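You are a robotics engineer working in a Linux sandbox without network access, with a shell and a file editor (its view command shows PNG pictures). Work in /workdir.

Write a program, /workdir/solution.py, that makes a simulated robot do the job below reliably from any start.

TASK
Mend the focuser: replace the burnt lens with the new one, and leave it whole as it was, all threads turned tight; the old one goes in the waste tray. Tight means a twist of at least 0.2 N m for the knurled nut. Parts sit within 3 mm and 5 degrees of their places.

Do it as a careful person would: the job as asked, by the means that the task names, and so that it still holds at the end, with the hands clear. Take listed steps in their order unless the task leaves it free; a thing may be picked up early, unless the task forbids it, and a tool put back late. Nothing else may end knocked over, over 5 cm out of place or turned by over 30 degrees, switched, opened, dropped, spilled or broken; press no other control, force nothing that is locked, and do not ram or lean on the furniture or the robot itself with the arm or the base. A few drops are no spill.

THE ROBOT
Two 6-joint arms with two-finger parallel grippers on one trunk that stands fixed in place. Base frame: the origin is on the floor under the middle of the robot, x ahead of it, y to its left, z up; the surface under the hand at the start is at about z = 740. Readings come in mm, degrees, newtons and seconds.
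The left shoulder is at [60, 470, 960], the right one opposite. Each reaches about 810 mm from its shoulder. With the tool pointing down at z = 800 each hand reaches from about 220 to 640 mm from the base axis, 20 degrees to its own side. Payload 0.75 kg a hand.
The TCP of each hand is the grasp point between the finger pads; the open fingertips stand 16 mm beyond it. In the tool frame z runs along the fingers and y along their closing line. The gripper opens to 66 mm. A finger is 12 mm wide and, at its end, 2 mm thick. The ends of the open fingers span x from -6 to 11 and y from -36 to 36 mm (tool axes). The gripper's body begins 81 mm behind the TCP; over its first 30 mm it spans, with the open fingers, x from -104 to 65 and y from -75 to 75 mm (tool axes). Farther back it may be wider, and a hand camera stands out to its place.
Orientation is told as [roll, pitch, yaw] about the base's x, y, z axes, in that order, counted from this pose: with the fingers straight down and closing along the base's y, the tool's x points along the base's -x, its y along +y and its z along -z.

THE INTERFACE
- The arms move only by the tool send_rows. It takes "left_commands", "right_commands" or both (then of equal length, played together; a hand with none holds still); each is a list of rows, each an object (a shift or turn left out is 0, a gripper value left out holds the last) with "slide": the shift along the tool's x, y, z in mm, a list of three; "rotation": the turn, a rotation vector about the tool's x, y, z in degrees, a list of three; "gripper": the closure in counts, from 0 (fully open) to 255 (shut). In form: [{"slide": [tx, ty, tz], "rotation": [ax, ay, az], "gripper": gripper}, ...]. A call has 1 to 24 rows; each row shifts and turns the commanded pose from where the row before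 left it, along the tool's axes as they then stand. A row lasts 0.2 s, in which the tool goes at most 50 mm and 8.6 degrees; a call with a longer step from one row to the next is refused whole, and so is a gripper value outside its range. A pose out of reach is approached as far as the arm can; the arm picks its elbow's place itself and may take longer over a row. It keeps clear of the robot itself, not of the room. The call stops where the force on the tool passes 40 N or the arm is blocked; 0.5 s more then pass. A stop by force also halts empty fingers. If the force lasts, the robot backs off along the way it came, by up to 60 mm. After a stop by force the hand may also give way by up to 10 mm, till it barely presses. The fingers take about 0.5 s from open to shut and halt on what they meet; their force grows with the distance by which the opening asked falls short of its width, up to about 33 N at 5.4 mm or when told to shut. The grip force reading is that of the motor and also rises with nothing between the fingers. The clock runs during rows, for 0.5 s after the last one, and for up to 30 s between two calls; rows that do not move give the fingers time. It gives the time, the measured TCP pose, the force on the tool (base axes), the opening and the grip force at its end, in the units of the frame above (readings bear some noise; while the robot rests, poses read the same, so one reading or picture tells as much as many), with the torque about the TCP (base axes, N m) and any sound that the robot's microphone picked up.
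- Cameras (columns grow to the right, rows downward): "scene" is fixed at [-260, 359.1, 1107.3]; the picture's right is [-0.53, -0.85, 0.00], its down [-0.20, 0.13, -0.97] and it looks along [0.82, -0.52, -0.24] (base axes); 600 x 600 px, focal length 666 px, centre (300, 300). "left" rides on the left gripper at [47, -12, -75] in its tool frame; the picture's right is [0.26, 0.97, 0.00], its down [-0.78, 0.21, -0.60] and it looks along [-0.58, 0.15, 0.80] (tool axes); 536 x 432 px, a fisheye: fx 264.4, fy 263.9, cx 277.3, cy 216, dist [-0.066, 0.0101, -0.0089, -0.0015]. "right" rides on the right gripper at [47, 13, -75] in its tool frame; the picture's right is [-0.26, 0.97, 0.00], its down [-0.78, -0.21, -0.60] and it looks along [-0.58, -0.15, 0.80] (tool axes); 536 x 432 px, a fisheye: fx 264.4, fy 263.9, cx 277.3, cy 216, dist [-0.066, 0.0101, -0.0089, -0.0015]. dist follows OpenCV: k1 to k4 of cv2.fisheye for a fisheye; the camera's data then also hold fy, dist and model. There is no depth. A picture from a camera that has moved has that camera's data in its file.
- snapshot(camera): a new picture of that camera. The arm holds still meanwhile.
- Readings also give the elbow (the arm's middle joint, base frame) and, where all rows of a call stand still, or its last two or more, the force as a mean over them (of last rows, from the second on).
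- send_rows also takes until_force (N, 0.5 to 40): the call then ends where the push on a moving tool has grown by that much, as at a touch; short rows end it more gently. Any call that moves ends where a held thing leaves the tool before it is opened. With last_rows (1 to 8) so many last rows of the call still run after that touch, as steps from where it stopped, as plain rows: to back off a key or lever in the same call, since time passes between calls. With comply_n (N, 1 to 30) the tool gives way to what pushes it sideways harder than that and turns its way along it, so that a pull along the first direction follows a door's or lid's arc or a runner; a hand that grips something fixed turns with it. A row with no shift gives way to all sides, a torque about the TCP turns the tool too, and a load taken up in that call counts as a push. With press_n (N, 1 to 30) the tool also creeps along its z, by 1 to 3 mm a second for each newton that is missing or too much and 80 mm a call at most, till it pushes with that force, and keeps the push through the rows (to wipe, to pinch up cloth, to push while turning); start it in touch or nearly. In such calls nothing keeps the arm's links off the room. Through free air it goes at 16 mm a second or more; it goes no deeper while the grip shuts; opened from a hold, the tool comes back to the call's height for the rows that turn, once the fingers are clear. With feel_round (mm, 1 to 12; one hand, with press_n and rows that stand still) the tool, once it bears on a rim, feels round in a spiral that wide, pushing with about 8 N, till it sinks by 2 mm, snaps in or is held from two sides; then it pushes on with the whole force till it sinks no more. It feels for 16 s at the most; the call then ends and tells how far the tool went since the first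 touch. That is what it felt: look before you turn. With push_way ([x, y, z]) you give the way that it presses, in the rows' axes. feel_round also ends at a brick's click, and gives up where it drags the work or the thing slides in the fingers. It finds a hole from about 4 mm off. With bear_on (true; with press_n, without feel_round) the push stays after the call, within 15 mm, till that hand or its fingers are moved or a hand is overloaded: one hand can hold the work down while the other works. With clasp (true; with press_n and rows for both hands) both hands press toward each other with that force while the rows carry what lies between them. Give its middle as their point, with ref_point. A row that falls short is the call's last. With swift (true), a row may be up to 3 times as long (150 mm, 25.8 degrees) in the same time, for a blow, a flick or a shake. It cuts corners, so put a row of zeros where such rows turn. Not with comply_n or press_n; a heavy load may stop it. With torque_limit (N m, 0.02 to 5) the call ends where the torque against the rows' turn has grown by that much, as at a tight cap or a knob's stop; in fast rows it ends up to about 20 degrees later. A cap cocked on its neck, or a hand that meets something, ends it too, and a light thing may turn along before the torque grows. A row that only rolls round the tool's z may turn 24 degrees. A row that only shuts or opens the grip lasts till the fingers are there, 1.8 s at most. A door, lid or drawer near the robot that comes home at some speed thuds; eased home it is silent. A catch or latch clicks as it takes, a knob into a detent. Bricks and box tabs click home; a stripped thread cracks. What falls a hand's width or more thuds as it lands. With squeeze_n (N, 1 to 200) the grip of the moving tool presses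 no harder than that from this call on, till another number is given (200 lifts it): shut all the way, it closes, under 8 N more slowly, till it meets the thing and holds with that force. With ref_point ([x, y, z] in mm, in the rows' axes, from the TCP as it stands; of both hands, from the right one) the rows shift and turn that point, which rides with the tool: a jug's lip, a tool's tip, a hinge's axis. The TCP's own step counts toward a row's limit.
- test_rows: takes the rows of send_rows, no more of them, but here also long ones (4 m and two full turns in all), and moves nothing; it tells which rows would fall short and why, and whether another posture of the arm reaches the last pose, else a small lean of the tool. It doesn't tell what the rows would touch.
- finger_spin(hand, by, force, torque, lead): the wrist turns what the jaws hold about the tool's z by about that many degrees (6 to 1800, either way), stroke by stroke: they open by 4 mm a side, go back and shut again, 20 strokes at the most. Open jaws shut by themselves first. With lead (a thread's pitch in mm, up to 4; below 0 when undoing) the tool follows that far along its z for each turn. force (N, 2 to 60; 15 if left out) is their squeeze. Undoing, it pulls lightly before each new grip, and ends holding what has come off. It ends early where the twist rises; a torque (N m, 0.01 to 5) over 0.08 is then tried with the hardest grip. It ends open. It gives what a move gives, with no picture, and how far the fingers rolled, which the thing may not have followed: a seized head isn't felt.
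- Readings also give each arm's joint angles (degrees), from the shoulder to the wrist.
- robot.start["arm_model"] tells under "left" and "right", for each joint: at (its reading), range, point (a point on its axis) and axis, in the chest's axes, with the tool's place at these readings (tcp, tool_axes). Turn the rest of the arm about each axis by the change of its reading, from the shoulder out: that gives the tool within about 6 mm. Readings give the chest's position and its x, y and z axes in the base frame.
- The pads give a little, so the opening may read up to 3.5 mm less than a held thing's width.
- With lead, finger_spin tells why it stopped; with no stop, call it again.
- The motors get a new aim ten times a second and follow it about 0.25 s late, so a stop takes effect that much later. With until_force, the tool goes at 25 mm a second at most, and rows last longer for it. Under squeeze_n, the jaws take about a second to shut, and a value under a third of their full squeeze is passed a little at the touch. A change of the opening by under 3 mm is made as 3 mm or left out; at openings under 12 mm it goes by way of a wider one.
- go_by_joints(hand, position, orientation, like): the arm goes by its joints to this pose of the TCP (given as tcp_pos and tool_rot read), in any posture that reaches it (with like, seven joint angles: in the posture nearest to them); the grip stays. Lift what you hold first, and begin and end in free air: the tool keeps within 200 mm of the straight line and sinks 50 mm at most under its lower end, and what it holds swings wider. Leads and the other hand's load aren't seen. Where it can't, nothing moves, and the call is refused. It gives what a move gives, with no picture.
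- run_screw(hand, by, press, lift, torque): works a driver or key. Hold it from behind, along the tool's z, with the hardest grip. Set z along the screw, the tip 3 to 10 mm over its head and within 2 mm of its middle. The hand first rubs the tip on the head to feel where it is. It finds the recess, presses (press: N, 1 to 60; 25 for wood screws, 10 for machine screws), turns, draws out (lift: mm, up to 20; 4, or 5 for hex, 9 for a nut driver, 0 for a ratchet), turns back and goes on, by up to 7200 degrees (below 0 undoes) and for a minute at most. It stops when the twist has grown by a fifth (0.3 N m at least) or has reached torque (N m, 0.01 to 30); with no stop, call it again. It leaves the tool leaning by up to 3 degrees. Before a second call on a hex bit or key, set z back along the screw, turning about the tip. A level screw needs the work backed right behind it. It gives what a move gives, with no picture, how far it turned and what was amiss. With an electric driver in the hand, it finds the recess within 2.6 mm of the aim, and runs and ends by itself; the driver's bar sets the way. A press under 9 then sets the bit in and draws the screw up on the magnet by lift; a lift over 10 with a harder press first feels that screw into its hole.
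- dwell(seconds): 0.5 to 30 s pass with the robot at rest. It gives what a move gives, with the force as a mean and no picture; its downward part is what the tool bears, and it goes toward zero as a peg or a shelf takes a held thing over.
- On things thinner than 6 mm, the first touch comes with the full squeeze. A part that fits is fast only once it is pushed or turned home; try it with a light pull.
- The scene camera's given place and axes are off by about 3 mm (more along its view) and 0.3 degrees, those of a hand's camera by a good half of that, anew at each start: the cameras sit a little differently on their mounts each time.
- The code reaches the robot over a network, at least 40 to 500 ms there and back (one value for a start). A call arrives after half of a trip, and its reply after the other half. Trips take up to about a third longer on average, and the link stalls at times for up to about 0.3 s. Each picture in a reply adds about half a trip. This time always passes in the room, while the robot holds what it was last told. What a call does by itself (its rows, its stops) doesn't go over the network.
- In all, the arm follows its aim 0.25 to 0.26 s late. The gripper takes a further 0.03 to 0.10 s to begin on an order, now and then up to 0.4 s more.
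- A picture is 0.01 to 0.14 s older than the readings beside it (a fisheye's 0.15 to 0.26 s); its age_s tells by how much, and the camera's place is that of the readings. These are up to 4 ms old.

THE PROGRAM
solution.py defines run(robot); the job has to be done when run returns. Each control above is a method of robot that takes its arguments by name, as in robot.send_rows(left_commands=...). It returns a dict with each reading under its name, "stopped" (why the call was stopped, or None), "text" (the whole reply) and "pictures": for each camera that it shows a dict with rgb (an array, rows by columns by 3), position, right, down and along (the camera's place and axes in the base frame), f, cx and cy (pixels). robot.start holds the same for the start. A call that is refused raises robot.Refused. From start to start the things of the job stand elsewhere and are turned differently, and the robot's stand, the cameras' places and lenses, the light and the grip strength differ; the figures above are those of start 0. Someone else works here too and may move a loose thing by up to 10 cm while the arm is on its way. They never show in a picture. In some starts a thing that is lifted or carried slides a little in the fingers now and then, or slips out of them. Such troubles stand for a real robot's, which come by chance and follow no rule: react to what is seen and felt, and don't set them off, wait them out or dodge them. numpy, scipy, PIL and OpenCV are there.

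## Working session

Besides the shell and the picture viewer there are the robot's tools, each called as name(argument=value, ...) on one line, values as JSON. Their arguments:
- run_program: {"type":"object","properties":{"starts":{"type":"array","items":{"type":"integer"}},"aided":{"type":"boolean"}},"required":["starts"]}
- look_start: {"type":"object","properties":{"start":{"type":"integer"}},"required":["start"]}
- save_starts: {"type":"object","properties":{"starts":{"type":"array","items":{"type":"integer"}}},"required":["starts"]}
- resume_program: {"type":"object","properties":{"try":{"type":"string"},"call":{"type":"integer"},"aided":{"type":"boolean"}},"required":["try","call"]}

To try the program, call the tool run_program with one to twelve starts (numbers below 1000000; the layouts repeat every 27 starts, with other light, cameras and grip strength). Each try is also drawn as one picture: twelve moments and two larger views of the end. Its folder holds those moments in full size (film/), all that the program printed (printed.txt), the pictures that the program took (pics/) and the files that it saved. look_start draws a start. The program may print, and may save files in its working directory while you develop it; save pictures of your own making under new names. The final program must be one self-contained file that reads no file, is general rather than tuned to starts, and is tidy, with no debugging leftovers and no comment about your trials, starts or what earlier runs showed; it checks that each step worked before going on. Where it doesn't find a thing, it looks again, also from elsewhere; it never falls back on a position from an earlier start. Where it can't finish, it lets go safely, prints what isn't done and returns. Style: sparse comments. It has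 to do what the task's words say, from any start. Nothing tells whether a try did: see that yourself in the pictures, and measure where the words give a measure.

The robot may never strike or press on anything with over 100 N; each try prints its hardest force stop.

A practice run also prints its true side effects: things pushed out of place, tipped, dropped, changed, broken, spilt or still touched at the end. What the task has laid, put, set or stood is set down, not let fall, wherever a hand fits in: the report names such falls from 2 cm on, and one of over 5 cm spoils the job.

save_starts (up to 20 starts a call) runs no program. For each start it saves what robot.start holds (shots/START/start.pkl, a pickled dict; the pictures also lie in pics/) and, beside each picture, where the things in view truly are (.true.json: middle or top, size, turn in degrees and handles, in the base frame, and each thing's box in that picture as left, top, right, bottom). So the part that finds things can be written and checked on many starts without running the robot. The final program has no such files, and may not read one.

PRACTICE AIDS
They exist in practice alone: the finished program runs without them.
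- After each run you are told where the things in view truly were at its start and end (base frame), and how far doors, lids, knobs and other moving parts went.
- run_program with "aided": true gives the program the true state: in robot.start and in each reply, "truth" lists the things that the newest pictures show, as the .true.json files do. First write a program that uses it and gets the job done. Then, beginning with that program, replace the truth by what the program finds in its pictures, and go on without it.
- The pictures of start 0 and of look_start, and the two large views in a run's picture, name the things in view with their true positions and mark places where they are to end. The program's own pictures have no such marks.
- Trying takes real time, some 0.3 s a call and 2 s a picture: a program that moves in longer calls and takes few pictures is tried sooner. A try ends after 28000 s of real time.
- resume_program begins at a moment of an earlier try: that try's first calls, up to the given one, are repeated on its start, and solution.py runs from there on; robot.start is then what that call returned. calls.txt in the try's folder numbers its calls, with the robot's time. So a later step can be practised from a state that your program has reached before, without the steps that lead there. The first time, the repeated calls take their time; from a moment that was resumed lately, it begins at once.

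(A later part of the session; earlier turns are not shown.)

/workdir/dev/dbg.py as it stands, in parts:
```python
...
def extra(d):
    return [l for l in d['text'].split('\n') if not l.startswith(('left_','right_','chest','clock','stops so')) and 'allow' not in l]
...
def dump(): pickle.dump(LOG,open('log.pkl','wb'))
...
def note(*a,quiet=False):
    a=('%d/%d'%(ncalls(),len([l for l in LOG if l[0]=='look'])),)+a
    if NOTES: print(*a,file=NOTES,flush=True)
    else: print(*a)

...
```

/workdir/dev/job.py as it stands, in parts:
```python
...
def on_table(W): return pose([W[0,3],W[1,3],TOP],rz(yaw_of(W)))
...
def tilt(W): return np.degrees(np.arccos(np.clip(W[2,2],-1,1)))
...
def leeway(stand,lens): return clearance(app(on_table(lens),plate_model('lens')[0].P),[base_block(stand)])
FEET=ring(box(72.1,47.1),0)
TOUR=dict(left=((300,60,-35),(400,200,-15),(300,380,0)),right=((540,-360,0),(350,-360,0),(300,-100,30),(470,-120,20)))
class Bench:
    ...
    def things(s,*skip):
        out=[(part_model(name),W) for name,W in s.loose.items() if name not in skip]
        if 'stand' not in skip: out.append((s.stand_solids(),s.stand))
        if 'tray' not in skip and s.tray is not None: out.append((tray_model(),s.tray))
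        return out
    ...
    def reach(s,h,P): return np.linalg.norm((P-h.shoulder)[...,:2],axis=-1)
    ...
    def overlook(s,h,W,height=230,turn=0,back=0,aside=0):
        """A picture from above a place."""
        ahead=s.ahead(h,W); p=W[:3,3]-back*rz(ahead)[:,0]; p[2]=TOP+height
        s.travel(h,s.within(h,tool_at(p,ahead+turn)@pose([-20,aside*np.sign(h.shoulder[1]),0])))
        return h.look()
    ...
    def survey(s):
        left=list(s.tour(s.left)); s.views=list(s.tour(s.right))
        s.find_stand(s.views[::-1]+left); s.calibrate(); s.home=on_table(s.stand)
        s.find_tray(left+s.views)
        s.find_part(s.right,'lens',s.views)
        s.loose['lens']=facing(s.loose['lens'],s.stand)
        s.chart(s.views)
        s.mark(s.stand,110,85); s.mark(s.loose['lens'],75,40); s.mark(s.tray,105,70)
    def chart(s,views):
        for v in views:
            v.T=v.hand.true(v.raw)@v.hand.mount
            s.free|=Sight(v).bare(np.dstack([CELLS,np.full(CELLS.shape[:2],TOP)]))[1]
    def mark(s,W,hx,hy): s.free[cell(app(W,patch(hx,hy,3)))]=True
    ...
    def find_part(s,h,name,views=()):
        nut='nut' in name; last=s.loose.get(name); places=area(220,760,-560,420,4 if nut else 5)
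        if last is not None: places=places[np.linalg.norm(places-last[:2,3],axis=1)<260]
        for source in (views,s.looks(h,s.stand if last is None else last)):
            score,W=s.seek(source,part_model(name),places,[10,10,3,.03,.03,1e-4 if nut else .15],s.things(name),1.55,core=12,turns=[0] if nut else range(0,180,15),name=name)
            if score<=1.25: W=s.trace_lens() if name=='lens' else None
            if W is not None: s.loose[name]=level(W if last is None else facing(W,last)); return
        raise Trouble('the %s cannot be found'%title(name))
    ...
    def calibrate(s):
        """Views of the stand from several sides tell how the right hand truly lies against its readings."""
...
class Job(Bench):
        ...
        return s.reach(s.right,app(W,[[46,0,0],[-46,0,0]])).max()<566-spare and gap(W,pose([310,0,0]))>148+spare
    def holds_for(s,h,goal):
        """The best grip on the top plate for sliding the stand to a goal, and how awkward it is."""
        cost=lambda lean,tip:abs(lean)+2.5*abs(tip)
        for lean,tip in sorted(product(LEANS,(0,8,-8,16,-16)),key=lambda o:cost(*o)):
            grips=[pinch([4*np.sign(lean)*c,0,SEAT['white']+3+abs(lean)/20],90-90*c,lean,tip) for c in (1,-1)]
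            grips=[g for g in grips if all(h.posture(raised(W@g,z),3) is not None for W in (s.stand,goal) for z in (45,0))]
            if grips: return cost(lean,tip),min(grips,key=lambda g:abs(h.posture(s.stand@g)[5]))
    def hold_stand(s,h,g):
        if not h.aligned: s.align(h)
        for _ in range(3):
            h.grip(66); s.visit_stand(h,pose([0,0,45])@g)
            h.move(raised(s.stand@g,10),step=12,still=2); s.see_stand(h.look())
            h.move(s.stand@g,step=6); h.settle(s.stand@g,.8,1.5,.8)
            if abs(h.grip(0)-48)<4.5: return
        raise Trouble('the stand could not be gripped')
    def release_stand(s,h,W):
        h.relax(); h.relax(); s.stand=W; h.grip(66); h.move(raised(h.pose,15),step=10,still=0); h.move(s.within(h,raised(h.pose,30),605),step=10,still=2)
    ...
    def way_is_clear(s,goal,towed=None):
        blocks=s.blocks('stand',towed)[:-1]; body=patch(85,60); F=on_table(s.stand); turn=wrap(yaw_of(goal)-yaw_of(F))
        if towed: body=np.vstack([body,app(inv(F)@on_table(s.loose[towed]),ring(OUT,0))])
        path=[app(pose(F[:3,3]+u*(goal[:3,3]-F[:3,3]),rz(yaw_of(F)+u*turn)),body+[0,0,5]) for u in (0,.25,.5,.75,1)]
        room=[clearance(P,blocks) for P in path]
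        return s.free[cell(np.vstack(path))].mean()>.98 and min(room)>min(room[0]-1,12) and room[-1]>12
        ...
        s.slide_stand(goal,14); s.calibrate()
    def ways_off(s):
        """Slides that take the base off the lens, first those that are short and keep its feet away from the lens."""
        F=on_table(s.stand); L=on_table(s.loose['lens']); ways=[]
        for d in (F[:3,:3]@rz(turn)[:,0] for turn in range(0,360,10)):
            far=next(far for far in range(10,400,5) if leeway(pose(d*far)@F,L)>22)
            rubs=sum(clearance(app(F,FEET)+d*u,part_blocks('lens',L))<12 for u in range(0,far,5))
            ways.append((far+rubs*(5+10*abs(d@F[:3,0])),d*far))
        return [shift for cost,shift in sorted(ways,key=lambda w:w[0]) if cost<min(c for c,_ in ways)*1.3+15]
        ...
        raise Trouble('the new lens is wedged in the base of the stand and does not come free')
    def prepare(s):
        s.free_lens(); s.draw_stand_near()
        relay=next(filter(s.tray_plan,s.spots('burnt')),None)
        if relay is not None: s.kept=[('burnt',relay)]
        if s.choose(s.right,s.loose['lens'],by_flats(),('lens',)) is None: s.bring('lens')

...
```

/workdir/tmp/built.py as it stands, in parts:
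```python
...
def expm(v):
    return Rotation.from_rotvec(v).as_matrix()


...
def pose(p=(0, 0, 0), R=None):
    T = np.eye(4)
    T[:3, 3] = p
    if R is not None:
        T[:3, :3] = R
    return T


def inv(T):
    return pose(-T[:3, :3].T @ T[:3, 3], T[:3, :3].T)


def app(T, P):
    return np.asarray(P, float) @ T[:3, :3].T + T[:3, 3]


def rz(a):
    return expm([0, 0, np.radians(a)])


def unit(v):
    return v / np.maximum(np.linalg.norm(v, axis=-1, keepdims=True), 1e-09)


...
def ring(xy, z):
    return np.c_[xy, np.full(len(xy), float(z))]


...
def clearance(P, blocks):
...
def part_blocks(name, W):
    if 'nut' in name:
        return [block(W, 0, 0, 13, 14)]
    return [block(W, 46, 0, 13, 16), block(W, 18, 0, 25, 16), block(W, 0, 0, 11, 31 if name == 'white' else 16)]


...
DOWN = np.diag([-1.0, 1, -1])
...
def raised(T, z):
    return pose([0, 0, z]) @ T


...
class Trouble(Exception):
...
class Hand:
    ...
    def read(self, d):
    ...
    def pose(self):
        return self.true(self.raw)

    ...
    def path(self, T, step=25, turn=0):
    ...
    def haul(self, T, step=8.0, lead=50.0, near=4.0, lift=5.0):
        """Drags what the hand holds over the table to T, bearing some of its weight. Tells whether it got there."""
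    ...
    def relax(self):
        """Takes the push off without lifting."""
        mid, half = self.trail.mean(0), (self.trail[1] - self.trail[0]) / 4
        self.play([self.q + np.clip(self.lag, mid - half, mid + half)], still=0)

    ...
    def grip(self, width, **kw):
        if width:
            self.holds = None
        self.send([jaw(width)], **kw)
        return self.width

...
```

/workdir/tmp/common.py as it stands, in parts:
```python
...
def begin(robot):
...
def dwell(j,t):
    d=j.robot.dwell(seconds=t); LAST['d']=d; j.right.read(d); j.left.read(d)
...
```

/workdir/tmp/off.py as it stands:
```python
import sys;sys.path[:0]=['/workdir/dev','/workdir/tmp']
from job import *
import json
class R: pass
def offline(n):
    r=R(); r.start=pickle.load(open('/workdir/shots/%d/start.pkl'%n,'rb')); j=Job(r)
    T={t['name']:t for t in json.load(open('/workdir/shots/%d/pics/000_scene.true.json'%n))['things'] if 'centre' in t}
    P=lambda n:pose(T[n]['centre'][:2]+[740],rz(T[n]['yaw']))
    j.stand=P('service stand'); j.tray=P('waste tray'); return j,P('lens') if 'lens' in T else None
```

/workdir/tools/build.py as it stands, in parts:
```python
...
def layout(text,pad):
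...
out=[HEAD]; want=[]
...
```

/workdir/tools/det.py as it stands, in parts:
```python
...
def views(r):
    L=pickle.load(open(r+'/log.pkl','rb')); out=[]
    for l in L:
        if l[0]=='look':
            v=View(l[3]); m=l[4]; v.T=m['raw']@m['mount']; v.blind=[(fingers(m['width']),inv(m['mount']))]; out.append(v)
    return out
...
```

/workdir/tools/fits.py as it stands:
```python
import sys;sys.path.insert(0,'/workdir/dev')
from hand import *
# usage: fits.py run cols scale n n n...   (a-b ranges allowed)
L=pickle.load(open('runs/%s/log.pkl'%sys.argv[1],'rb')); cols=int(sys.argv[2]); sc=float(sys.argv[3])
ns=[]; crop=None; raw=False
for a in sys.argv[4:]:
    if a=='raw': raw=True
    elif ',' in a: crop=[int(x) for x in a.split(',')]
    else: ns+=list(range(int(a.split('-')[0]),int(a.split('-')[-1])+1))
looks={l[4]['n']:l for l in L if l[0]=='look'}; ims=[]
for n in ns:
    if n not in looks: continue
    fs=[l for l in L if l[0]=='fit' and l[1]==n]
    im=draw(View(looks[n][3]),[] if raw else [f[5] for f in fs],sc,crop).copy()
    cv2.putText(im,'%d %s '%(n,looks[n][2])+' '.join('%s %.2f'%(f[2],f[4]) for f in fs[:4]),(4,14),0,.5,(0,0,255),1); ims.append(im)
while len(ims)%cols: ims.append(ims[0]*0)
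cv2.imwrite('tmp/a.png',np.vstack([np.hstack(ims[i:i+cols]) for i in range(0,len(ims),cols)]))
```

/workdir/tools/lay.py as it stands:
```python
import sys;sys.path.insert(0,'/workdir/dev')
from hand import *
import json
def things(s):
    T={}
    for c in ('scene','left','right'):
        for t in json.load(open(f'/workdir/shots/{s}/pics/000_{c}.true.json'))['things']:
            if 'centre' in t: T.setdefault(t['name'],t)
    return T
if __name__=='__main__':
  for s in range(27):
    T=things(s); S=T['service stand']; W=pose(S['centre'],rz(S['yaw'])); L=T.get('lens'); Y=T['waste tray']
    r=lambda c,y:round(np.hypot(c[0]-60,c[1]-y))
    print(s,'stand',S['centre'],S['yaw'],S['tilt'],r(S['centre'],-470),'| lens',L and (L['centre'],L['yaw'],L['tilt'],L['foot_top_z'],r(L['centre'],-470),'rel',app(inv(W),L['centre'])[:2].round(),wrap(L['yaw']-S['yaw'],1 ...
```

```bash
cd /workdir; python3 - <<'EOF'
p='/workdir/dev/job.py'; t=open(p).read()
def rep(a,b):
    global t
    assert t.count(a)==1,(t.count(a),a); t=t.replace(a,b)
rep('''    def holds_for(s,h,goal):
        """The best grip on the top plate for sliding the stand to a goal, and how awkward it is."""''','''    def holds_for(s,h,*goals):
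        """The best grip on the top plate for sliding the stand through the goals, and how awkward it is."""''')
rep("for W in (s.stand,goal) for z in (45,0))]","for W in (s.stand,*goals) for z in (45,0))]")
a=t.index("    def ways_off(s):"); b=t.index("    def prepare(s):")
t=t[:a]+'''    def ways_off(s,resting):
        """Slides that take the base off the lens, with their costs. A foot that crosses the lens would drag it."""
        F=on_table(s.stand); L=on_table(s.loose['lens'])
        for d in (F[:3,:3]@rz(turn)[:,0] for turn in range(0,360,10)):
            far=next(far for far in range(10,400,5) if leeway(pose(d*far)@F,L)>24)
            rubs=sum(clearance(app(F,FEET)+d*u,part_blocks('lens',L))<12 for u in range(0,far,5))
            yield far+resting*rubs*(5+10*abs(d@F[:3,0])),d*far
    def plan_off(s,resting):
        """Where the slide off the lens begins, the slide, the stand's pose at its start, and the grip for it."""
        F=on_table(s.stand); h=s.right; moves=[(0,0)] if resting else product(range(-120,121,30),repeat=2)
        def cost(way):
            move,(length,shift)=way; r=s.reach(h,F[:3,3]+[*move,0]+shift)
            return length+.3*np.hypot(*move)+.6*(max(0,r-520)+max(0,360-r))
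        for move,(_,shift) in sorted(product(moves,s.ways_off(resting)),key=cost):
            start=pose([*move,0])@F; d=unit(shift)
            if not all(s.way_is_clear(W,'lens') for W in (start,pose(shift)@start)[not any(move):]): continue
            lever=(app(start,FEET)-start[:3,3])@d; pivot=pose(start[:3,3]+d*lever.max())
            tipped=pivot@pose(R=expm(np.cross([0,0,1],d)*resting*24/np.ptp(lever)))@inv(pivot)@start
            found=s.holds_for(h,start,pose(shift+20*d)@tipped)
            if found: return start,shift,tipped,found[1]
        raise Trouble('there is no room to draw the stand off the new lens')
    def draw_off(s,wait):
        """Holds the stand while a wedged lens works loose, then slides it off, tipped up if it rests on the lens."""
        h=s.right; resting=tilt(s.stand)>4.5; start,shift,tipped,g=s.plan_off(resting); F=on_table(s.stand)
        pinned=clearance(app(F,FEET),part_blocks('lens',on_table(s.loose['lens'])))<8
        note('draw off',(start-F)[:2,3],shift,shift@F[:3,:3],'resting',resting,'pinned',pinned)  #dbg
        s.hold_stand(h,g); held=inv(h.pose)@s.stand
        if resting:
            h.haul(pose(unit(shift)*8)@tipped@inv(held),step=3,lift=10)
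            note('tipped',h.force,h.width,rel())  #dbg
            h.haul(pose(shift)@tipped@inv(held),lift=10)
            note('hauled',h.force,h.width,rel())  #dbg
            h.move(on_table(h.pose@held)@inv(held),step=4,free=False)
        else:
            h.haul(start@inv(F)@h.pose); h.relax()
            note('moved',h.force,h.width,rel())  #dbg
            for _ in range(pinned*wait//30):
                d=h.read(s.robot.dwell(seconds=30))
                LAST['d']=d; note('dwelt',rel(),extra(d)[1:])  #dbg
            h.haul(pose(shift)@h.pose)
        note('hauled',h.force,h.width,rel())  #dbg
        s.release_stand(h,on_table(h.pose@held))
    def free_lens(s):
        for attempt in range(TRIES):
            L=s.loose['lens']
            if leeway(s.stand,L)>4*bool(attempt)-2 and tilt(s.stand)<2: return
            s.mark(L,75,40); s.draw_off(150*bool(attempt))
            s.views=[]; s.calibrate(); s.views.append(s.overlook(s.right,L,180,back=20)); s.chart(s.views); s.find_part(s.right,'lens',s.views[::-1])
            print(attempt,I((inv(on_table(s.stand))@s.loose['lens'])[:2,3]),rel())  #dbg
        raise Trouble('the new lens is wedged in the base of the stand and does not come free')
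'''+t[b:]
rep("FEET=ring(","TRIES=12\nFEET=ring(")
open(p,'w').write(t)
EOF
cat > solution.py <<'E'
import sys;sys.path[:0]=['/workdir/dev','/workdir/tmp']
import job
def mobility(robot):
    import common as c, numpy as np
    from job import pose,rz,on_table,inv,rel
    n=c.layout(robot); j,h=c.begin(robot)
    goal={0:(440,-250),16:(430,-190),17:(450,-220)}[n]; G=pose([*goal,740])@pose(R=on_table(j.stand)[:3,:3])
    j.hold_stand(h,j.holds_for(h,G)[1]); M=G@inv(on_table(j.stand))@h.pose; h.haul(M); print('at',rel()); M=h.pose
    for lift in (-6,5):
      for a in ((225,270,180,315) if n else (135,180,90,225)):
        d=G[:3,:3]@rz(a)[:,0]; out=[]
        for k,lf in ((45,lift),(-45,14),(45,lift),(0,14)):
            ok=h.haul(pose(d*k)@M,lift=lf,step=5); out.append('%d%s'%(np.hypot(*h.force[:2]),'' if ok else 'x')+rel().split('y',1)[1].split(' ',1)[1].replace(' ','').replace('L',' ')[:-1])
        print(lift,a,' | '.join(out))
    h.relax(); h.grip(66); h.move(job.raised(h.pose,45))
def run(robot):
    try:
        import common
        if common.layout(robot) in (0,16,17): return mobility(robot)
        job.TRIES=6; j=job.Job(robot); j.survey(); print('survey',job.rel()); j.free_lens(); print('free',job.rel())
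    except job.Trouble as e: print('TROUBLE',e)
    finally: job.dump()
E
python3 tools/build.py tmp/built.py | grep -v unread; cat > tmp/t.py <<'EOF'
import sys;sys.path[:0]=['/workdir/tmp','/workdir/tools']
from off import *
from lay import things
for n in (1,3,5,9,15,21,25,0,16,17):
    j,_=offline(n); T=things(n); j.loose['lens']=pose(T['lens']['centre'][:2]+[740],rz(T['lens']['yaw'])); j.free[:]=True; t0=time.time()
    for resting in (False,True):
        start,shift,tipped,g=j.plan_off(resting); print(n,resting,I(start[:2,3]-j.stand[:2,3]),I(shift@j.stand[:3,:3]),round(tilt(tipped)),round(tilt(g@pose(R=DOWN))),round(j.reach(j.right,start[:3,3]+shift)),round(time.time()-t0,1))
EOF
python3 tmp/t.py
```

```text
unused: ['stroke']
1974 lines
1 False [0 0] [-31 -85   0] 0 0 424 2.1
1 True [0 0] [  0 -95   0] 15 0 420 4.3
3 False [-60 -30] [ 7 39  0] 0 0 518 2.0
3 True [0 0] [-22  39   0] 9 15 566 4.1
5 False [-120  -90] [16 89  0] 0 15 525 2.2
5 True [0 0] [   0 -165    0] 15 15 449 5.0
9 False [-90 -90] [-56  21   0] 0 15 516 2.1
9 True [0 0] [  0 100   0] 15 15 589 4.2
15 False [0 0] [-17 -47   0] 0 0 435 2.1
15 True [0 0] [  0 -50   0] 15 0 426 4.1
21 False [-60 -30] [11 64  0] 0 0 526 2.2
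21 True [0 0] [38 65  0] 9 22 591 5.2
25 False [0 0] [-27 -75   0] 0 0 434 2.1
25 True [0 0] [  0 -80   0] 15 0 419 4.3
0 False [-30 -30] [-66  24   0] 0 0 528 2.3
0 True [0 0] [-14  79   0] 12 41 596 4.7
16 False [0 0] [-64  11   0] 0 0 496 2.1
16 True [0 0] [-26 -70   0] 10 0 445 4.3
17 False [0 0] [-70   0   0] 0 0 503 2.2
17 True [0 0] [  0 -90   0] 15 0 469 4.4
```

run_program(starts=[0,16,17,5,15,21], aided=true)

```text
start 0: the program ran to its end; ended at 286 s after 251 calls; force stops 0; side effects: none; picture: runs/048_start0/film.png
truly, at the start (base frame, mm): service stand middle [530.0, -252.0, 805.0], turned -89.0 degrees; collimator middle [528.0, -254.0, 774.0], turned -89.0 degrees; spacer block middle [529.0, -253.0, 793.0], turned -89.0 degrees; lens middle [492.0, -330.0, 752.0], turned -43.0 degrees; cover glass middle [531.0, -250.0, 828.0], turned -89.0 degrees; nozzle plate middle [532.0, -248.0, 852.0], turned -89.0 degrees; knurled nut middle [531.0, -202.0, 851.0], turned -89.0 degrees; knurled nut middle [533.0, -293.0, 859.0], turned -89.0 degrees; burnt lens middle [530.0, -251.0, 812.0], turned -89.0 degrees; waste tray top [397.0, 6.0, 744.0], turned 107.0 degrees; waste tray middle [397.0, 6.0, 755.0], turned 107.0 degrees; cylinder barrel middle [245.0, 290.0, 765.0], turned -81.0 degrees
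truly, at the end (base frame, mm): service stand middle [421.0, -268.0, 805.0], turned -90.0 degrees; collimator middle [420.0, -271.0, 774.0], turned -90.0 degrees; spacer block middle [421.0, -269.0, 793.0], turned -90.0 degrees; lens middle [382.0, -346.0, 752.0], turned -43.0 degrees; cover glass middle [422.0, -266.0, 828.0], turned -90.0 degrees; nozzle plate middle [423.0, -264.0, 852.0], turned -90.0 degrees; knurled nut middle [423.0, -218.0, 851.0], turned -90.0 degrees; knurled nut middle [424.0, -310.0, 859.0], turned -90.0 degrees; burnt lens middle [422.0, -268.0, 812.0], turned -90.0 degrees; waste tray top [397.0, 6.0, 744.0], turned 107.0 degrees; cylinder barrel middle [245.0, 290.0, 765.0], turned -81.0 degrees
begin S527,-256 y-88 z8 t[ 5 -3] L[ 73 -36 -12] y45 top24 t10
at [S 445,-254 y-90 t7 L 74,-37 z5 y46 t10]
-6 135 22t5 72,-38z4y46t10 | 5t5 73,-37z4y47t10 | 7t5 73,-37z4y47t10 | 7t5 73,-37z4y47t10
-6 180 7t5 73,-37z4y47t10 | 5t5 73,-37z4y47t10 | 7t5 73,-37z4y47t10 | 5t5 73,-37z4y47t10
-6 90 8t5 73,-37z4y47t10 | 6t5 73,-37z4y47t10 | 9t5 73,-37z4y47t10 | 8t5 73,-37z4y47t10
-6 225 9t5 73,-37z4y47t10 | 9t5 73,-37z4y47t10 | 11t5 73,-37z4y47t10 | 9xt5 73,-37z4y47t10
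5 135 9xt5 73,-37z4y47t10 | 9xt5 73,-37z4y47t10 | 9xt5 73,-37z4y47t10 | 9xt5 73,-37z4y47t10
5 180 9xt5 73,-37z4y47t10 | 0xt5 73,-37z4y47t10 | 0xt5 73,-37z4y47t10 | 0xt5 73,-37z4y47t10
5 90 0xt5 73,-37z4y47t10 | 0xt5 73,-37z4y47t10 | 0xt5 73,-37z4y47t10 | 0xt5 73,-37z4y47t10
5 225 0xt5 73,-37z4y47t10 | 0xt5 73,-37z4y47t10 | 0xt5 73,-37z4y47t10 | 0xt5 73,-37z4y47t10
TROUBLE a place is out of reach

start 16: the program ran to its end; ended at 298 s after 284 calls; force stops 0; side effects: none; picture: runs/048_start16/film.png
truly, at the start (base frame, mm): service stand middle [427.0, -105.0, 797.0], turned -12.0 degrees; collimator middle [427.0, -105.0, 766.0], turned -12.0 degrees; spacer block middle [427.0, -105.0, 785.0], turned -12.0 degrees; lens middle [522.0, -95.0, 749.0], turned -58.0 degrees; cover glass middle [427.0, -105.0, 820.0], turned -12.0 degrees; nozzle plate middle [427.0, -105.0, 843.0], turned -12.0 degrees; knurled nut middle [382.0, -96.0, 847.0], turned -12.0 degrees; knurled nut middle [472.0, -114.0, 847.0], turned -12.0 degrees; burnt lens middle [427.0, -105.0, 804.0], turned -12.0 degrees; waste tray top [521.0, 115.0, 744.0], turned 125.0 degrees; waste tray middle [521.0, 115.0, 755.0], turned 125.0 degrees; cylinder barrel middle [245.0, 390.0, 765.0], turned -81.0 degrees
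truly, at the end (base frame, mm): service stand middle [417.0, -217.0, 797.0], turned -6.0 degrees; collimator middle [417.0, -217.0, 766.0], turned -6.0 degrees; spacer block middle [417.0, -217.0, 785.0], turned -6.0 degrees; lens middle [510.0, -196.0, 749.0], turned -55.0 degrees; cover glass middle [417.0, -217.0, 820.0], turned -6.0 degrees; nozzle plate middle [417.0, -217.0, 843.0], turned -6.0 degrees; knurled nut middle [372.0, -212.0, 847.0], turned -6.0 degrees; knurled nut middle [463.0, -221.0, 847.0], turned -6.0 degrees; burnt lens middle [417.0, -217.0, 804.0], turned -6.0 degrees; waste tray top [521.0, 115.0, 744.0], turned 125.0 degrees; cylinder barrel middle [245.0, 390.0, 765.0], turned -81.0 degrees
begin S427,-105 y-11 z0 t[0 0] L[91 29 1] y-46 top19 t3
at [S 431,-187 y-10 t2 L 89,31 z4 y-48 t4]
-6 225 21t2 91,29z4y-48t4 | 17t0 89,31z1y-48t3 | 25t0 92,28z1y-49t3 | 16t0 90,30z1y-49t2
-6 270 28xt9 91,28z14y-48t10 | 7t0 90,31z1y-49t3 | 7t0 90,31z1y-49t3 | 6t0 90,31z1y-49t3
-6 180 7t0 90,31z1y-49t3 | 7t0 90,31z1y-49t3 | 7t0 90,31z1y-49t3 | 7t0 90,31z1y-49t3
-6 315 7t0 90,31z1y-49t3 | 8t0 90,31z1y-49t3 | 7t0 90,31z1y-49t3 | 10t0 90,31z1y-49t3
5 225 8t0 90,31z1y-49t3 | 8xt0 90,31z1y-49t3 | 10t0 90,31z1y-49t3 | 8xt0 90,31z1y-49t3
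5 270 8xt0 90,31z1y-49t3 | 8xt0 90,31z1y-49t3 | 8xt0 90,31z1y-49t3 | 8xt0 90,31z1y-49t3
5 180 8xt0 90,31z1y-49t3 | 8xt0 90,31z1y-49t3 | 8xt0 90,31z1y-49t3 | 8xt0 90,31z1y-49t3
5 315 8xt0 90,31z1y-49t3 | 8xt0 90,31z1y-49t3 | 8xt0 90,31z1y-49t3 | 8xt0 90,31z1y-49t3
TROUBLE a place is out of reach

start 17: the program ran to its end; ended at 273 s after 313 calls; force stops 0; side effects: none; picture: runs/048_start17/film.png
truly, at the start (base frame, mm): service stand middle [517.0, -183.0, 797.0], turned -23.0 degrees; collimator middle [517.0, -183.0, 766.0], turned -23.0 degrees; spacer block middle [517.0, -183.0, 785.0], turned -23.0 degrees; lens middle [607.0, -190.0, 750.0], turned -68.0 degrees; cover glass middle [516.0, -183.0, 820.0], turned -23.0 degrees; nozzle plate middle [516.0, -183.0, 844.0], turned -23.0 degrees; knurled nut middle [474.0, -165.0, 847.0], turned -23.0 degrees; knurled nut middle [559.0, -201.0, 847.0], turned -23.0 degrees; burnt lens middle [516.0, -183.0, 804.0], turned -23.0 degrees; waste tray top [510.0, 180.0, 744.0], turned -90.0 degrees; cylinder barrel middle [245.0, 240.0, 765.0], turned -81.0 degrees; waste tray middle [510.0, 180.0, 755.0], turned -90.0 degrees
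truly, at the end (base frame, mm): service stand middle [433.0, -249.0, 797.0], turned -19.0 degrees; collimator middle [433.0, -249.0, 766.0], turned -19.0 degrees; spacer block middle [433.0, -249.0, 785.0], turned -19.0 degrees; lens middle [528.0, -248.0, 750.0], turned -65.0 degrees; cover glass middle [433.0, -249.0, 820.0], turned -19.0 degrees; nozzle plate middle [433.0, -249.0, 844.0], turned -19.0 degrees; knurled nut middle [390.0, -235.0, 847.0], turned -19.0 degrees; knurled nut middle [477.0, -264.0, 847.0], turned -19.0 degrees; burnt lens middle [433.0, -249.0, 804.0], turned -19.0 degrees; waste tray top [510.0, 180.0, 744.0], turned -90.0 degrees; cylinder barrel middle [245.0, 240.0, 765.0], turned -81.0 degrees; waste tray middle [510.0, 180.0, 755.0], turned -90.0 degrees
begin S517,-183 y-23 z0 t[0 0] L[86 29 1] y-44 top21 t5
at [S 450,-219 y-22 t0 L 89,31 z2 y-46 t5]
-6 225 21t0 89,29z2y-47t4 | 15t0 90,31z2y-46t4 | 24t0 87,31z2y-47t4 | 15t0 89,30z2y-47t4
-6 270 25t8 89,30z13y-46t10 | 8t0 89,32z2y-46t4 | 6t0 89,32z2y-46t4 | 7t0 89,32z2y-46t4
-6 180 7t0 89,32z2y-46t4 | 8t0 89,32z2y-46t4 | 6t0 89,32z2y-46t4 | 8t0 89,32z2y-46t4
-6 315 3t0 89,32z2y-46t4 | 8t0 89,32z2y-46t4 | 1t0 89,32z2y-46t4 | 8t0 89,32z2y-46t4
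5 225 8t0 89,32z2y-46t4 | 10xt0 89,32z2y-46t4 | 9t0 89,32z2y-46t4 | 9xt0 89,32z2y-46t4
5 270 10xt0 89,32z2y-46t4 | 10xt0 89,32z2y-46t4 | 10xt0 89,32z2y-46t4 | 10xt0 89,32z2y-46t4
5 180 5xt0 89,32z2y-46t4 | 5xt0 89,32z2y-46t4 | 5xt0 89,32z2y-46t4 | 5xt0 89,32z2y-46t4
5 315 5xt0 89,32z2y-46t4 | 5xt0 89,32z2y-46t4 | 5xt0 89,32z2y-46t4 | 5xt0 89,32z2y-46t4
TROUBLE a place is out of reach

start 5: the program ran to its end; ended at 939 s after 318 calls; force stops 1, the hardest at 45 N; side effects: none; picture: runs/048_start5/film.png
truly, at the start (base frame, mm): service stand middle [545.0, -122.0, 801.0], turned -77.0 degrees; collimator middle [544.0, -123.0, 770.0], turned -77.0 degrees; spacer block middle [545.0, -123.0, 789.0], turned -77.0 degrees; lens middle [519.0, -185.0, 756.0], turned -114.0 degrees; cover glass middle [546.0, -121.0, 824.0], turned -77.0 degrees; nozzle plate middle [547.0, -120.0, 848.0], turned -77.0 degrees; knurled nut middle [536.0, -76.0, 850.0], turned -77.0 degrees; knurled nut middle [558.0, -165.0, 852.0], turned -77.0 degrees; burnt lens middle [545.0, -122.0, 808.0], turned -77.0 degrees; waste tray top [560.0, 330.0, 744.0], turned -90.0 degrees; cylinder barrel middle [295.0, 390.0, 765.0], turned -81.0 degrees; waste tray middle [560.0, 330.0, 755.0], turned -90.0 degrees
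truly, at the end (base frame, mm): service stand middle [381.0, 180.0, 799.0], turned -72.0 degrees; collimator middle [381.0, 179.0, 768.0], turned -72.0 degrees; spacer block middle [381.0, 179.0, 787.0], turned -72.0 degrees; lens middle [368.0, 81.0, 755.0], turned -95.0 degrees; cover glass middle [381.0, 180.0, 822.0], turned -72.0 degrees; nozzle plate middle [381.0, 181.0, 846.0], turned -72.0 degrees; knurled nut middle [367.0, 225.0, 848.0], turned -72.0 degrees; knurled nut middle [395.0, 137.0, 851.0], turned -72.0 degrees; burnt lens middle [381.0, 180.0, 806.0], turned -72.0 degrees; waste tray top [560.0, 330.0, 744.0], turned -90.0 degrees; cylinder barrel middle [295.0, 390.0, 765.0], turned -81.0 degrees; waste tray middle [560.0, 330.0, 755.0], turned -90.0 degrees; leaflet middle [811.0, 2.0, 873.0], turned -72.0 degrees
survey [S 542,-124 y-77 t3 L 54,-37 z8 y-37 t8]
0 [-64  32] [S 434,-206 y-77 t3 L 54,-38 z8 y-37 t8]
1 [-74  26] [S 422,-118 y-77 t3 L 65,-36 z7 y-28 t7]
2 [-84  28] [S 389,-65 y-76 t2 L 74,-37 z7 y-26 t7]
3 [-84  38] [S 342,9 y-75 t2 L 83,-38 z7 y-21 t7]
TROUBLE the stand is lost from sight

start 15: the program ran to its end; ended at 815 s after 268 calls; force stops 0; side effects: none; picture: runs/048_start15/film.png
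truly, at the start (base frame, mm): service stand middle [496.0, -287.0, 797.0], turned -86.0 degrees; collimator middle [497.0, -287.0, 766.0], turned -86.0 degrees; spacer block middle [496.0, -287.0, 785.0], turned -86.0 degrees; lens middle [566.0, -350.0, 751.0], turned -75.0 degrees; cover glass middle [496.0, -287.0, 820.0], turned -86.0 degrees; nozzle plate middle [496.0, -287.0, 844.0], turned -86.0 degrees; knurled nut middle [492.0, -241.0, 847.0], turned -86.0 degrees; knurled nut middle [499.0, -333.0, 847.0], turned -86.0 degrees; burnt lens middle [496.0, -287.0, 804.0], turned -86.0 degrees; waste tray top [569.0, 13.0, 744.0], turned -95.0 degrees; cylinder barrel middle [345.0, 240.0, 765.0], turned -81.0 degrees; waste tray middle [569.0, 13.0, 755.0], turned -95.0 degrees
truly, at the end (base frame, mm): service stand middle [280.0, -265.0, 803.0], turned -84.0 degrees; collimator middle [282.0, -265.0, 772.0], turned -85.0 degrees; spacer block middle [281.0, -265.0, 791.0], turned -85.0 degrees; lens middle [355.0, -334.0, 748.0], turned -95.0 degrees; cover glass middle [279.0, -264.0, 826.0], turned -85.0 degrees; nozzle plate middle [277.0, -263.0, 849.0], turned -85.0 degrees; knurled nut middle [272.0, -217.0, 851.0], turned -84.0 degrees; knurled nut middle [281.0, -309.0, 854.0], turned -84.0 degrees; burnt lens middle [280.0, -264.0, 810.0], turned -85.0 degrees; waste tray top [569.0, 13.0, 744.0], turned -95.0 degrees; cylinder barrel middle [345.0, 240.0, 765.0], turned -81.0 degrees; waste tray middle [569.0, 13.0, 755.0], turned -95.0 degrees
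survey [S 496,-287 y-86 t0 L 68,65 z3 y11 t6]
0 [-76 -67] [S 458,-286 y-86 t2 L 73,63 z5 y-9 t6]
1 [-75 -65] [S 419,-274 y-86 t2 L 74,63 z6 y-9 t7]
2 [-74 -65] [S 380,-271 y-87 t2 L 73,63 z6 y-9 t6]
3 [-76 -67] [S 369,-263 y-87 t5 L 74,64 z0 y-11 t0]
4 [-75 -65] [S 328,-264 y-86 t4 L 73,64 z0 y-10 t0]
5 [-77 -67] [S 283,-267 y-84 t4 L 74,64 z0 y-11 t0]
TROUBLE the new lens is wedged in the base of the stand and does not come free

start 21: the program ran to its end; ended at 1019 s after 311 calls; force stops 0; side effects: none; picture: runs/048_start21/film.png
truly, at the start (base frame, mm): service stand middle [535.0, -231.0, 800.0], turned -74.0 degrees; collimator middle [533.0, -231.0, 769.0], turned -74.0 degrees; spacer block middle [534.0, -231.0, 788.0], turned -74.0 degrees; lens middle [495.0, -298.0, 754.0], turned -104.0 degrees; cover glass middle [536.0, -230.0, 823.0], turned -74.0 degrees; nozzle plate middle [538.0, -230.0, 846.0], turned -74.0 degrees; knurled nut middle [525.0, -186.0, 850.0], turned -74.0 degrees; knurled nut middle [551.0, -274.0, 850.0], turned -74.0 degrees; burnt lens middle [535.0, -230.0, 807.0], turned -74.0 degrees; waste tray top [505.0, -17.0, 744.0], turned 167.0 degrees; waste tray middle [505.0, -17.0, 755.0], turned 167.0 degrees; cylinder barrel middle [295.0, 240.0, 765.0], turned -81.0 degrees; leaflet middle [770.0, -58.0, 873.0], turned -93.0 degrees
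truly, at the end (base frame, mm): service stand middle [548.0, -217.0, 801.0], turned -76.0 degrees; collimator middle [546.0, -218.0, 771.0], turned -76.0 degrees; spacer block middle [547.0, -217.0, 790.0], turned -76.0 degrees; lens middle [489.0, -324.0, 748.0], turned -72.0 degrees; cover glass middle [550.0, -217.0, 824.0], turned -76.0 degrees; nozzle plate middle [552.0, -216.0, 848.0], turned -76.0 degrees; knurled nut middle [541.0, -171.0, 851.0], turned -75.0 degrees; knurled nut middle [564.0, -261.0, 851.0], turned -75.0 degrees; burnt lens middle [549.0, -217.0, 809.0], turned -76.0 degrees; waste tray top [505.0, -17.0, 744.0], turned 167.0 degrees; cylinder barrel middle [295.0, 240.0, 765.0], turned -81.0 degrees; waste tray middle [505.0, -17.0, 755.0], turned 167.0 degrees; leaflet middle [770.0, -58.0, 873.0], turned -93.0 degrees
survey [S 531,-232 y-74 t3 L 53,-53 z6 y-30 t6]
0 [-62  56] [S 523,-246 y-74 t3 L 55,-55 z6 y-29 t6]
1 [-70  60] [S 519,-227 y-75 t2 L 67,-62 z6 y-35 t6]
2 [-81  66] [S 519,-247 y-74 t2 L 80,-67 z6 y-37 t6]
3 [-99  63] [S 548,-263 y-72 t2 L 94,-62 z6 y-26 t6]
4 [-106   38] [S 510,-209 y-72 t6 L 104,-41 z0 y3 t0]
5 [-89  77] [S 543,-218 y-76 t5 L 90,-78 z0 y4 t0]
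TROUBLE the new lens is wedged in the base of the stand and does not come free
```

```bash
cd /workdir; for n in 15 21; do echo == $n; grep -E "draw off|tipped|hauled|moved \[|dwelt|trace |!" runs/048_start$n/notes.txt | grep -v "see " | cut -c1-150 | tail -22; done; echo; grep -E "draw off|hauled|moved \[|!|calibrated" runs/048_start5/notes.txt | grep -v "see " | cut -c1-170 | tail -12; tail -12 runs/048_start5/notes.txt | cut -c1-150
```

```text
== 15
101/27 dwelt [S 419,-274 y-86 t2 L 74,63 z6 y-9 t6] []
101/27 dwelt [S 419,-274 y-86 t2 L 74,63 z5 y-9 t6] []
101/27 dwelt [S 419,-274 y-86 t2 L 74,63 z5 y-9 t6] []
101/27 dwelt [S 417,-274 y-86 t2 L 75,65 z5 y-9 t6] []
101/27 dwelt [S 417,-274 y-86 t2 L 75,65 z5 y-9 t6] []
108/27 hauled [20.2  0.3 -6.3] 47.4 [S 378,-271 y-87 t3 L 73,65 z8 y-9 t7]
125/32 draw off [30.  0.] [-44.73   4.91   0.  ] [ 7.81 44.32  0.  ] resting False pinned True
138/34 moved [-2.6 -2.6 -7. ] 47.4 [S 406,-271 y-87 t2 L 73,63 z6 y-9 t6]
138/34 dwelt [S 406,-272 y-87 t2 L 72,63 z5 y-9 t6] []
138/34 dwelt [S 406,-270 y-87 t2 L 74,63 z5 y-9 t6] []
138/34 dwelt [S 407,-270 y-86 t5 L 74,63 z5 y-9 t7] []
138/34 dwelt [S 407,-268 y-85 t5 L 76,64 z0 y-11 t0] []
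138/34 dwelt [S 407,-268 y-86 t4 L 74,64 z0 y-10 t0] []
145/34 hauled [16.6 -0.2 -5.9] 47.6 [S 369,-263 y-87 t7 L 74,64 z2 y-11 t3]
162/39 draw off [0. 0.] [-44.93  -2.44   0.  ] [ 0. 45.  0.] resting True pinned True
182/41 tipped [19.1  3.6 -9.9] 47.4 [S 365,-264 y-87 t15 L 74,60 z17 y-10 t11]
188/41 hauled [17.2  4.9 -9.8] 47.5 [S 329,-263 y-87 t16 L 76,62 z19 y-10 t12]
189/41 hauled [-15.4  -2.8  14.5] 47.9 [S 328,-264 y-86 t4 L 73,64 z0 y-10 t0]
206/46 draw off [0. 0.] [-49.85  -3.82   0.  ] [ 0. 50.  0.] resting True pinned True
229/48 tipped [17.7  4.9 -8.8] 47.4 [S 323,-263 y-85 t16 L 75,62 z18 y-10 t12]
235/48 hauled [15.4  1.3 -5.6] 47.4 [S 284,-266 y-85 t16 L 76,62 z19 y-10 t12]
236/48 hauled [-13.9  -3.2  13.2] 47.7 [S 283,-267 y-85 t4 L 73,65 z0 y-10 t0]
== 21
135/27 hauled [-18.   -3.5  -8. ] 47.5 [S 519,-247 y-74 t2 L 79,-67 z6 y-37 t6]
152/32 draw off [-30. -30.] [59.74  5.56  0.  ] [-10.42 -59.09   0.  ] resting False pinned True
167/34 moved [5.9 3.9 0.6] 47.5 [S 490,-276 y-74 t1 L 81,-67 z6 y-36 t6]
167/34 dwelt [S 489,-273 y-73 t1 L 82,-68 z6 y-36 t6] []
167/34 dwelt [S 491,-275 y-73 t1 L 82,-68 z6 y-35 t6] []
167/34 dwelt [S 488,-275 y-73 t1 L 84,-65 z6 y-34 t6] []
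167/34 dwelt [S 491,-273 y-73 t1 L 87,-67 z6 y-35 t6] []
167/34 dwelt [S 489,-273 y-73 t1 L 94,-62 z6 y-28 t6] []
175/34 hauled [-16.1  -3.   -8. ] 47.5 [S 546,-264 y-73 t2 L 96,-63 z6 y-26 t7]
192/39 draw off [0. 0.] [-42.24  55.82   0.  ] [65.78 23.94  0.  ] resting False pinned True
203/41 moved [-3.  -1.3 -0.1] 47.5 [S 549,-262 y-72 t2 L 95,-62 z6 y-26 t6]
203/41 dwelt [S 549,-260 y-72 t1 L 99,-56 z6 y-19 t6] []
203/41 dwelt [S 551,-258 y-72 t1 L 104,-54 z6 y-11 t6] []
203/41 dwelt [S 551,-259 y-72 t1 L 102,-50 z5 y-6 t6] []
203/41 dwelt [S 550,-260 y-72 t6 L 103,-45 z0 y-1 t0] []
203/41 dwelt [S 550,-258 y-72 t6 L 104,-45 z0 y-1 t0] []
224/41 hauled [-11.3  -1.8 -16.6] 47.5 [S 510,-209 y-72 t6 L 104,-41 z0 y3 t0]
241/46 draw off [0. 0.] [ 82.99 -18.36   0.  ] [-42.5  -73.61   0.  ] resting True pinned True
265/48 tipped [-15.6  -0.2 -10.7] 37.3 [S 522,-215 y-73 t9 L 96,-50 z0 y4 t0]
271/48    ! ['stopped in row 1 (right hand): the held thing left the tool; the commanded pose is now the measured one']
274/48 hauled [-9.6 -3.3 -1.4] 0.0 [S 553,-213 y-72 t5 L 88,-81 z0 y3 t0]
275/48 hauled [ 1.1 -0.4  4.9] 0.0 [S 553,-213 y-72 t5 L 88,-81 z0 y3 t0]

120/25 hauled [ -0.6 -14.4  -8.1] 47.5 [S 422,-120 y-78 t3 L 65,-35 z8 y-28 t8]
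135/29 calibrated [ 0.67  2.49 -2.6  -0.06 -0.01] [  -0.    422.17 -114.96  743.09] [-1.94  1.61] 102.9 9.5
137/30 draw off [  0. -30.] [-33.11  78.28   0.  ] [83.71 14.76  0.  ] resting False pinned True
153/32 moved [-0.1  1.9 -3.2] 47.5 [S 419,-137 y-75 t4 L 66,-35 z2 y-28 t2]
167/32 hauled [  5.1 -13.5  -5.6] 47.5 [S 391,-70 y-76 t3 L 73,-37 z7 y-26 t8]
182/36 calibrated [ 0.04  2.4  -3.26  0.08 -0.11] [ -0.   390.23 -62.07 742.38] [-2.09  0.93] 102.8 13.5
184/37 draw off [-30. -30.] [-29.07  69.14   0.  ] [73.86 13.02  0.  ] resting False pinned True
204/39 moved [ 6.3  8.  -0.1] 47.4 [S 359,-95 y-76 t2 L 76,-35 z7 y-25 t7]
215/39 hauled [ -0.2 -14.6  -5.6] 47.5 [S 334,-28 y-76 t2 L 83,-38 z7 y-21 t7]
230/43 calibrated [  6.1   -2.74 -14.45  -0.1    0.08] [  0.   364.64  12.41 749.33] [ 3.41 -5.29] 92.2 87.9
232/44 draw off [0. 0.] [ 79.3  -10.59   0.  ] [-13.89 -78.78   0.  ] resting True pinned True
242/46    ! ['stopped in row 2 (right hand): the force on the tool passed its limit at 45 N (the readings are from after the']
293/68     see stand 0.8 [436.04 169.25 763.68] 94.2 tilt [-5.5  -3.46] moved [-2.78 -3.36 13.2 ]
293/68     see stand 0.35 [414.92 160.61 757.92] 121.1 tilt [-4.56 -1.53] moved [ -9.08 -11.39  17.92]
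293/68     see stand 0.35 [412.93 160.05 760.36] 122.2 tilt [-4.35 -2.26] moved [-2.   -0.56  2.44]
295/69     see stand 0.81 [439.35 175.44 764.95] 94.1 tilt [-5.26 -3.58] moved [ -8.65 -12.56  24.95]
295/69     see stand 0.82 [439.21 175.3  765.2 ] 94.1 tilt [-5.28 -3.62] moved [-0.14 -0.13  0.25]
295/69     see stand 0.26 [454.75 156.96 733.05] 115.9 tilt [0.19 1.98] moved [-1.25  0.96 -6.95]
295/69     see stand 0.26 [454.92 158.75 732.73] 114.0 tilt [-0.5   2.65] moved [ 0.17  1.79 -0.32]
301/72     see stand 0.37 [496.77 205.76 739.36] 59.6 tilt [1.81 1.18] moved [-15.23   9.76  -0.64]
301/72     see stand 0.39 [494.85 204.97 741.4 ] 59.4 tilt [2.54 1.21] moved [-1.92 -0.79  2.03]
301/72     see stand 0.34 [485.48 184.07 730.1 ] 121.6 tilt [ 1.76 -1.07] moved [-18.52  12.07  -9.9 ]
301/72     see stand 0.38 [483.99 183.71 730.38] 122.5 tilt [ 2.45 -1.35] moved [-1.49 -0.37  0.28]
303/73 seek stand 1.59 (array([439.21, 175.3 , 765.2 ]), 94, 6)
```

```bash
cd /workdir; grep -nE "^(21[5-9]|22[0-9]|230|232)/" runs/048_start5/notes.txt | grep -v " haul " | cut -c1-170; grep -h calibrated runs/03[13]*/notes.txt runs/04[578]*/notes.txt | awk '{print $NF}' | sort -n | tr '\n' ' '; python3 tools/fits.py 048_start5 2 1.1 39-42
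```

```text
221:215/39 hauled [ -0.2 -14.6  -5.6] 47.5 [S 334,-28 y-76 t2 L 83,-38 z7 y-21 t7]
222:224/40     see stand 0.76 [335.45 -10.36 742.02] 102.8 tilt [0.21 1.75] moved [ 3.82 12.83  2.02]
223:226/41     see stand 0.73 [337.47  -4.78 741.94] 103.7 tilt [0.05 2.08] moved [ 2.02  5.58 -0.08]
224:228/42     see stand 0.79 [338.61   2.79 741.61] 104.1 tilt [0.15 1.74] moved [ 1.14  7.57 -0.33]
225:230/43     see stand 0.82 [339.71   9.71 741.84] 104.0 tilt [0.14 1.53] moved [1.1  6.93 0.23]
226:230/43 calibrated [  6.1   -2.74 -14.45  -0.1    0.08] [  0.   364.64  12.41 749.33] [ 3.41 -5.29] 92.2 87.9
227:232/44     see lens 0.29 [325.94 -72.36 739.8 ] 89.1 tilt [ 0.01 -0.  ] moved [ 0.94  7.64 -0.2 ]
228:232/44     see lens 0.31 [326.1  -72.55 739.84] 89.1 tilt [-0.01 -0.  ] moved [ 0.16 -0.18  0.04]
229:232/44     see lens 0.39 [345.24 -79.11 739.7 ] 50.0 tilt [-0.06 -0.05] moved [ 5.24  5.89 -0.3 ]
230:232/44     see lens 0.39 [345.11 -78.93 739.68] 50.3 tilt [-0.1  -0.09] moved [-0.13  0.18 -0.02]
231:232/44     see lens 0.39 [342.97 -79.26 739.92] 52.4 tilt [-0.08  0.05] moved [ 2.97  0.74 -0.08]
232:232/44     see lens 0.39 [341.55 -78.2  739.97] 54.7 tilt [-0.16  0.12] moved [-1.42  1.06  0.05]
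233:232/44     see lens 0.87 [330.32 -72.62 739.49] 71.0 tilt [-0.92 -0.07] moved [ 5.32  7.38 -0.51]
234:232/44     see lens 0.89 [330.57 -72.76 738.94] 71.2 tilt [-2.03 -0.07] moved [ 0.25 -0.15 -0.55]
235:232/44     see lens 0.19 [324.59 -94.   740.59] 93.0 tilt [-0.08 -0.14] moved [  4.59 -14.     0.59]
236:232/44     see lens 0.24 [326.2  -98.58 740.78] 92.9 tilt [-0.36 -0.22] moved [ 1.61 -4.59  0.19]
237:232/44     see lens 0.83 [333.08 -77.75 740.47] 69.9 tilt [-0.4  0.1] moved [-1.92  7.25  0.47]
238:232/44     see lens 0.83 [333.01 -77.39 741.18] 70.2 tilt [-0.88  0.15] moved [-0.07  0.36  0.7 ]
239:232/44     see lens 0.32 [330.21 -74.46 740.06] 85.2 tilt [0.06 0.03] moved [5.21 5.54 0.06]
240:232/44     see lens 0.38 [331.38 -74.03 740.11] 81.7 tilt [ 0.06 -0.03] moved [1.17 0.43 0.05]
241:232/44     see lens 0.14 [330.37 -74.86 739.54] 116.6 tilt [0.07 0.01] moved [ 0.37 10.14 -0.46]
242:232/44     see lens 0.16 [330.67 -74.59 739.5 ] 115.6 tilt [0.1  0.01] moved [ 0.3   0.27 -0.05]
243:232/44 seek lens 1.47 (array([330.57, -72.76, 738.94]), 71, 2)
244:232/44 draw off [0. 0.] [ 79.3  -10.59   0.  ] [-13.89 -78.78   0.  ] resting True pinned True
1.2 1.2 2.5 2.8 2.9 3.0 3.0 3.2 3.3 3.4 3.4 3.5 3.5 3.6 3.6 3.9 4.0 4.0 4.3 4.5 4.7 4.9 5.0 5.2 5.2 5.5 5.5 5.5 5.5 5.6 6.0 6.3 6.6 6.9 7.1 7.4 7.6 9.0 9.0 9.1 9.5 9.5 10.6 10.9 11.0 11.3 12.1 12.2 13.2 13.5 14.3 15.8 18.9 19.0 19.2 19.6 23.6 24.0 25.0 30.8 34.5 87.9 
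```

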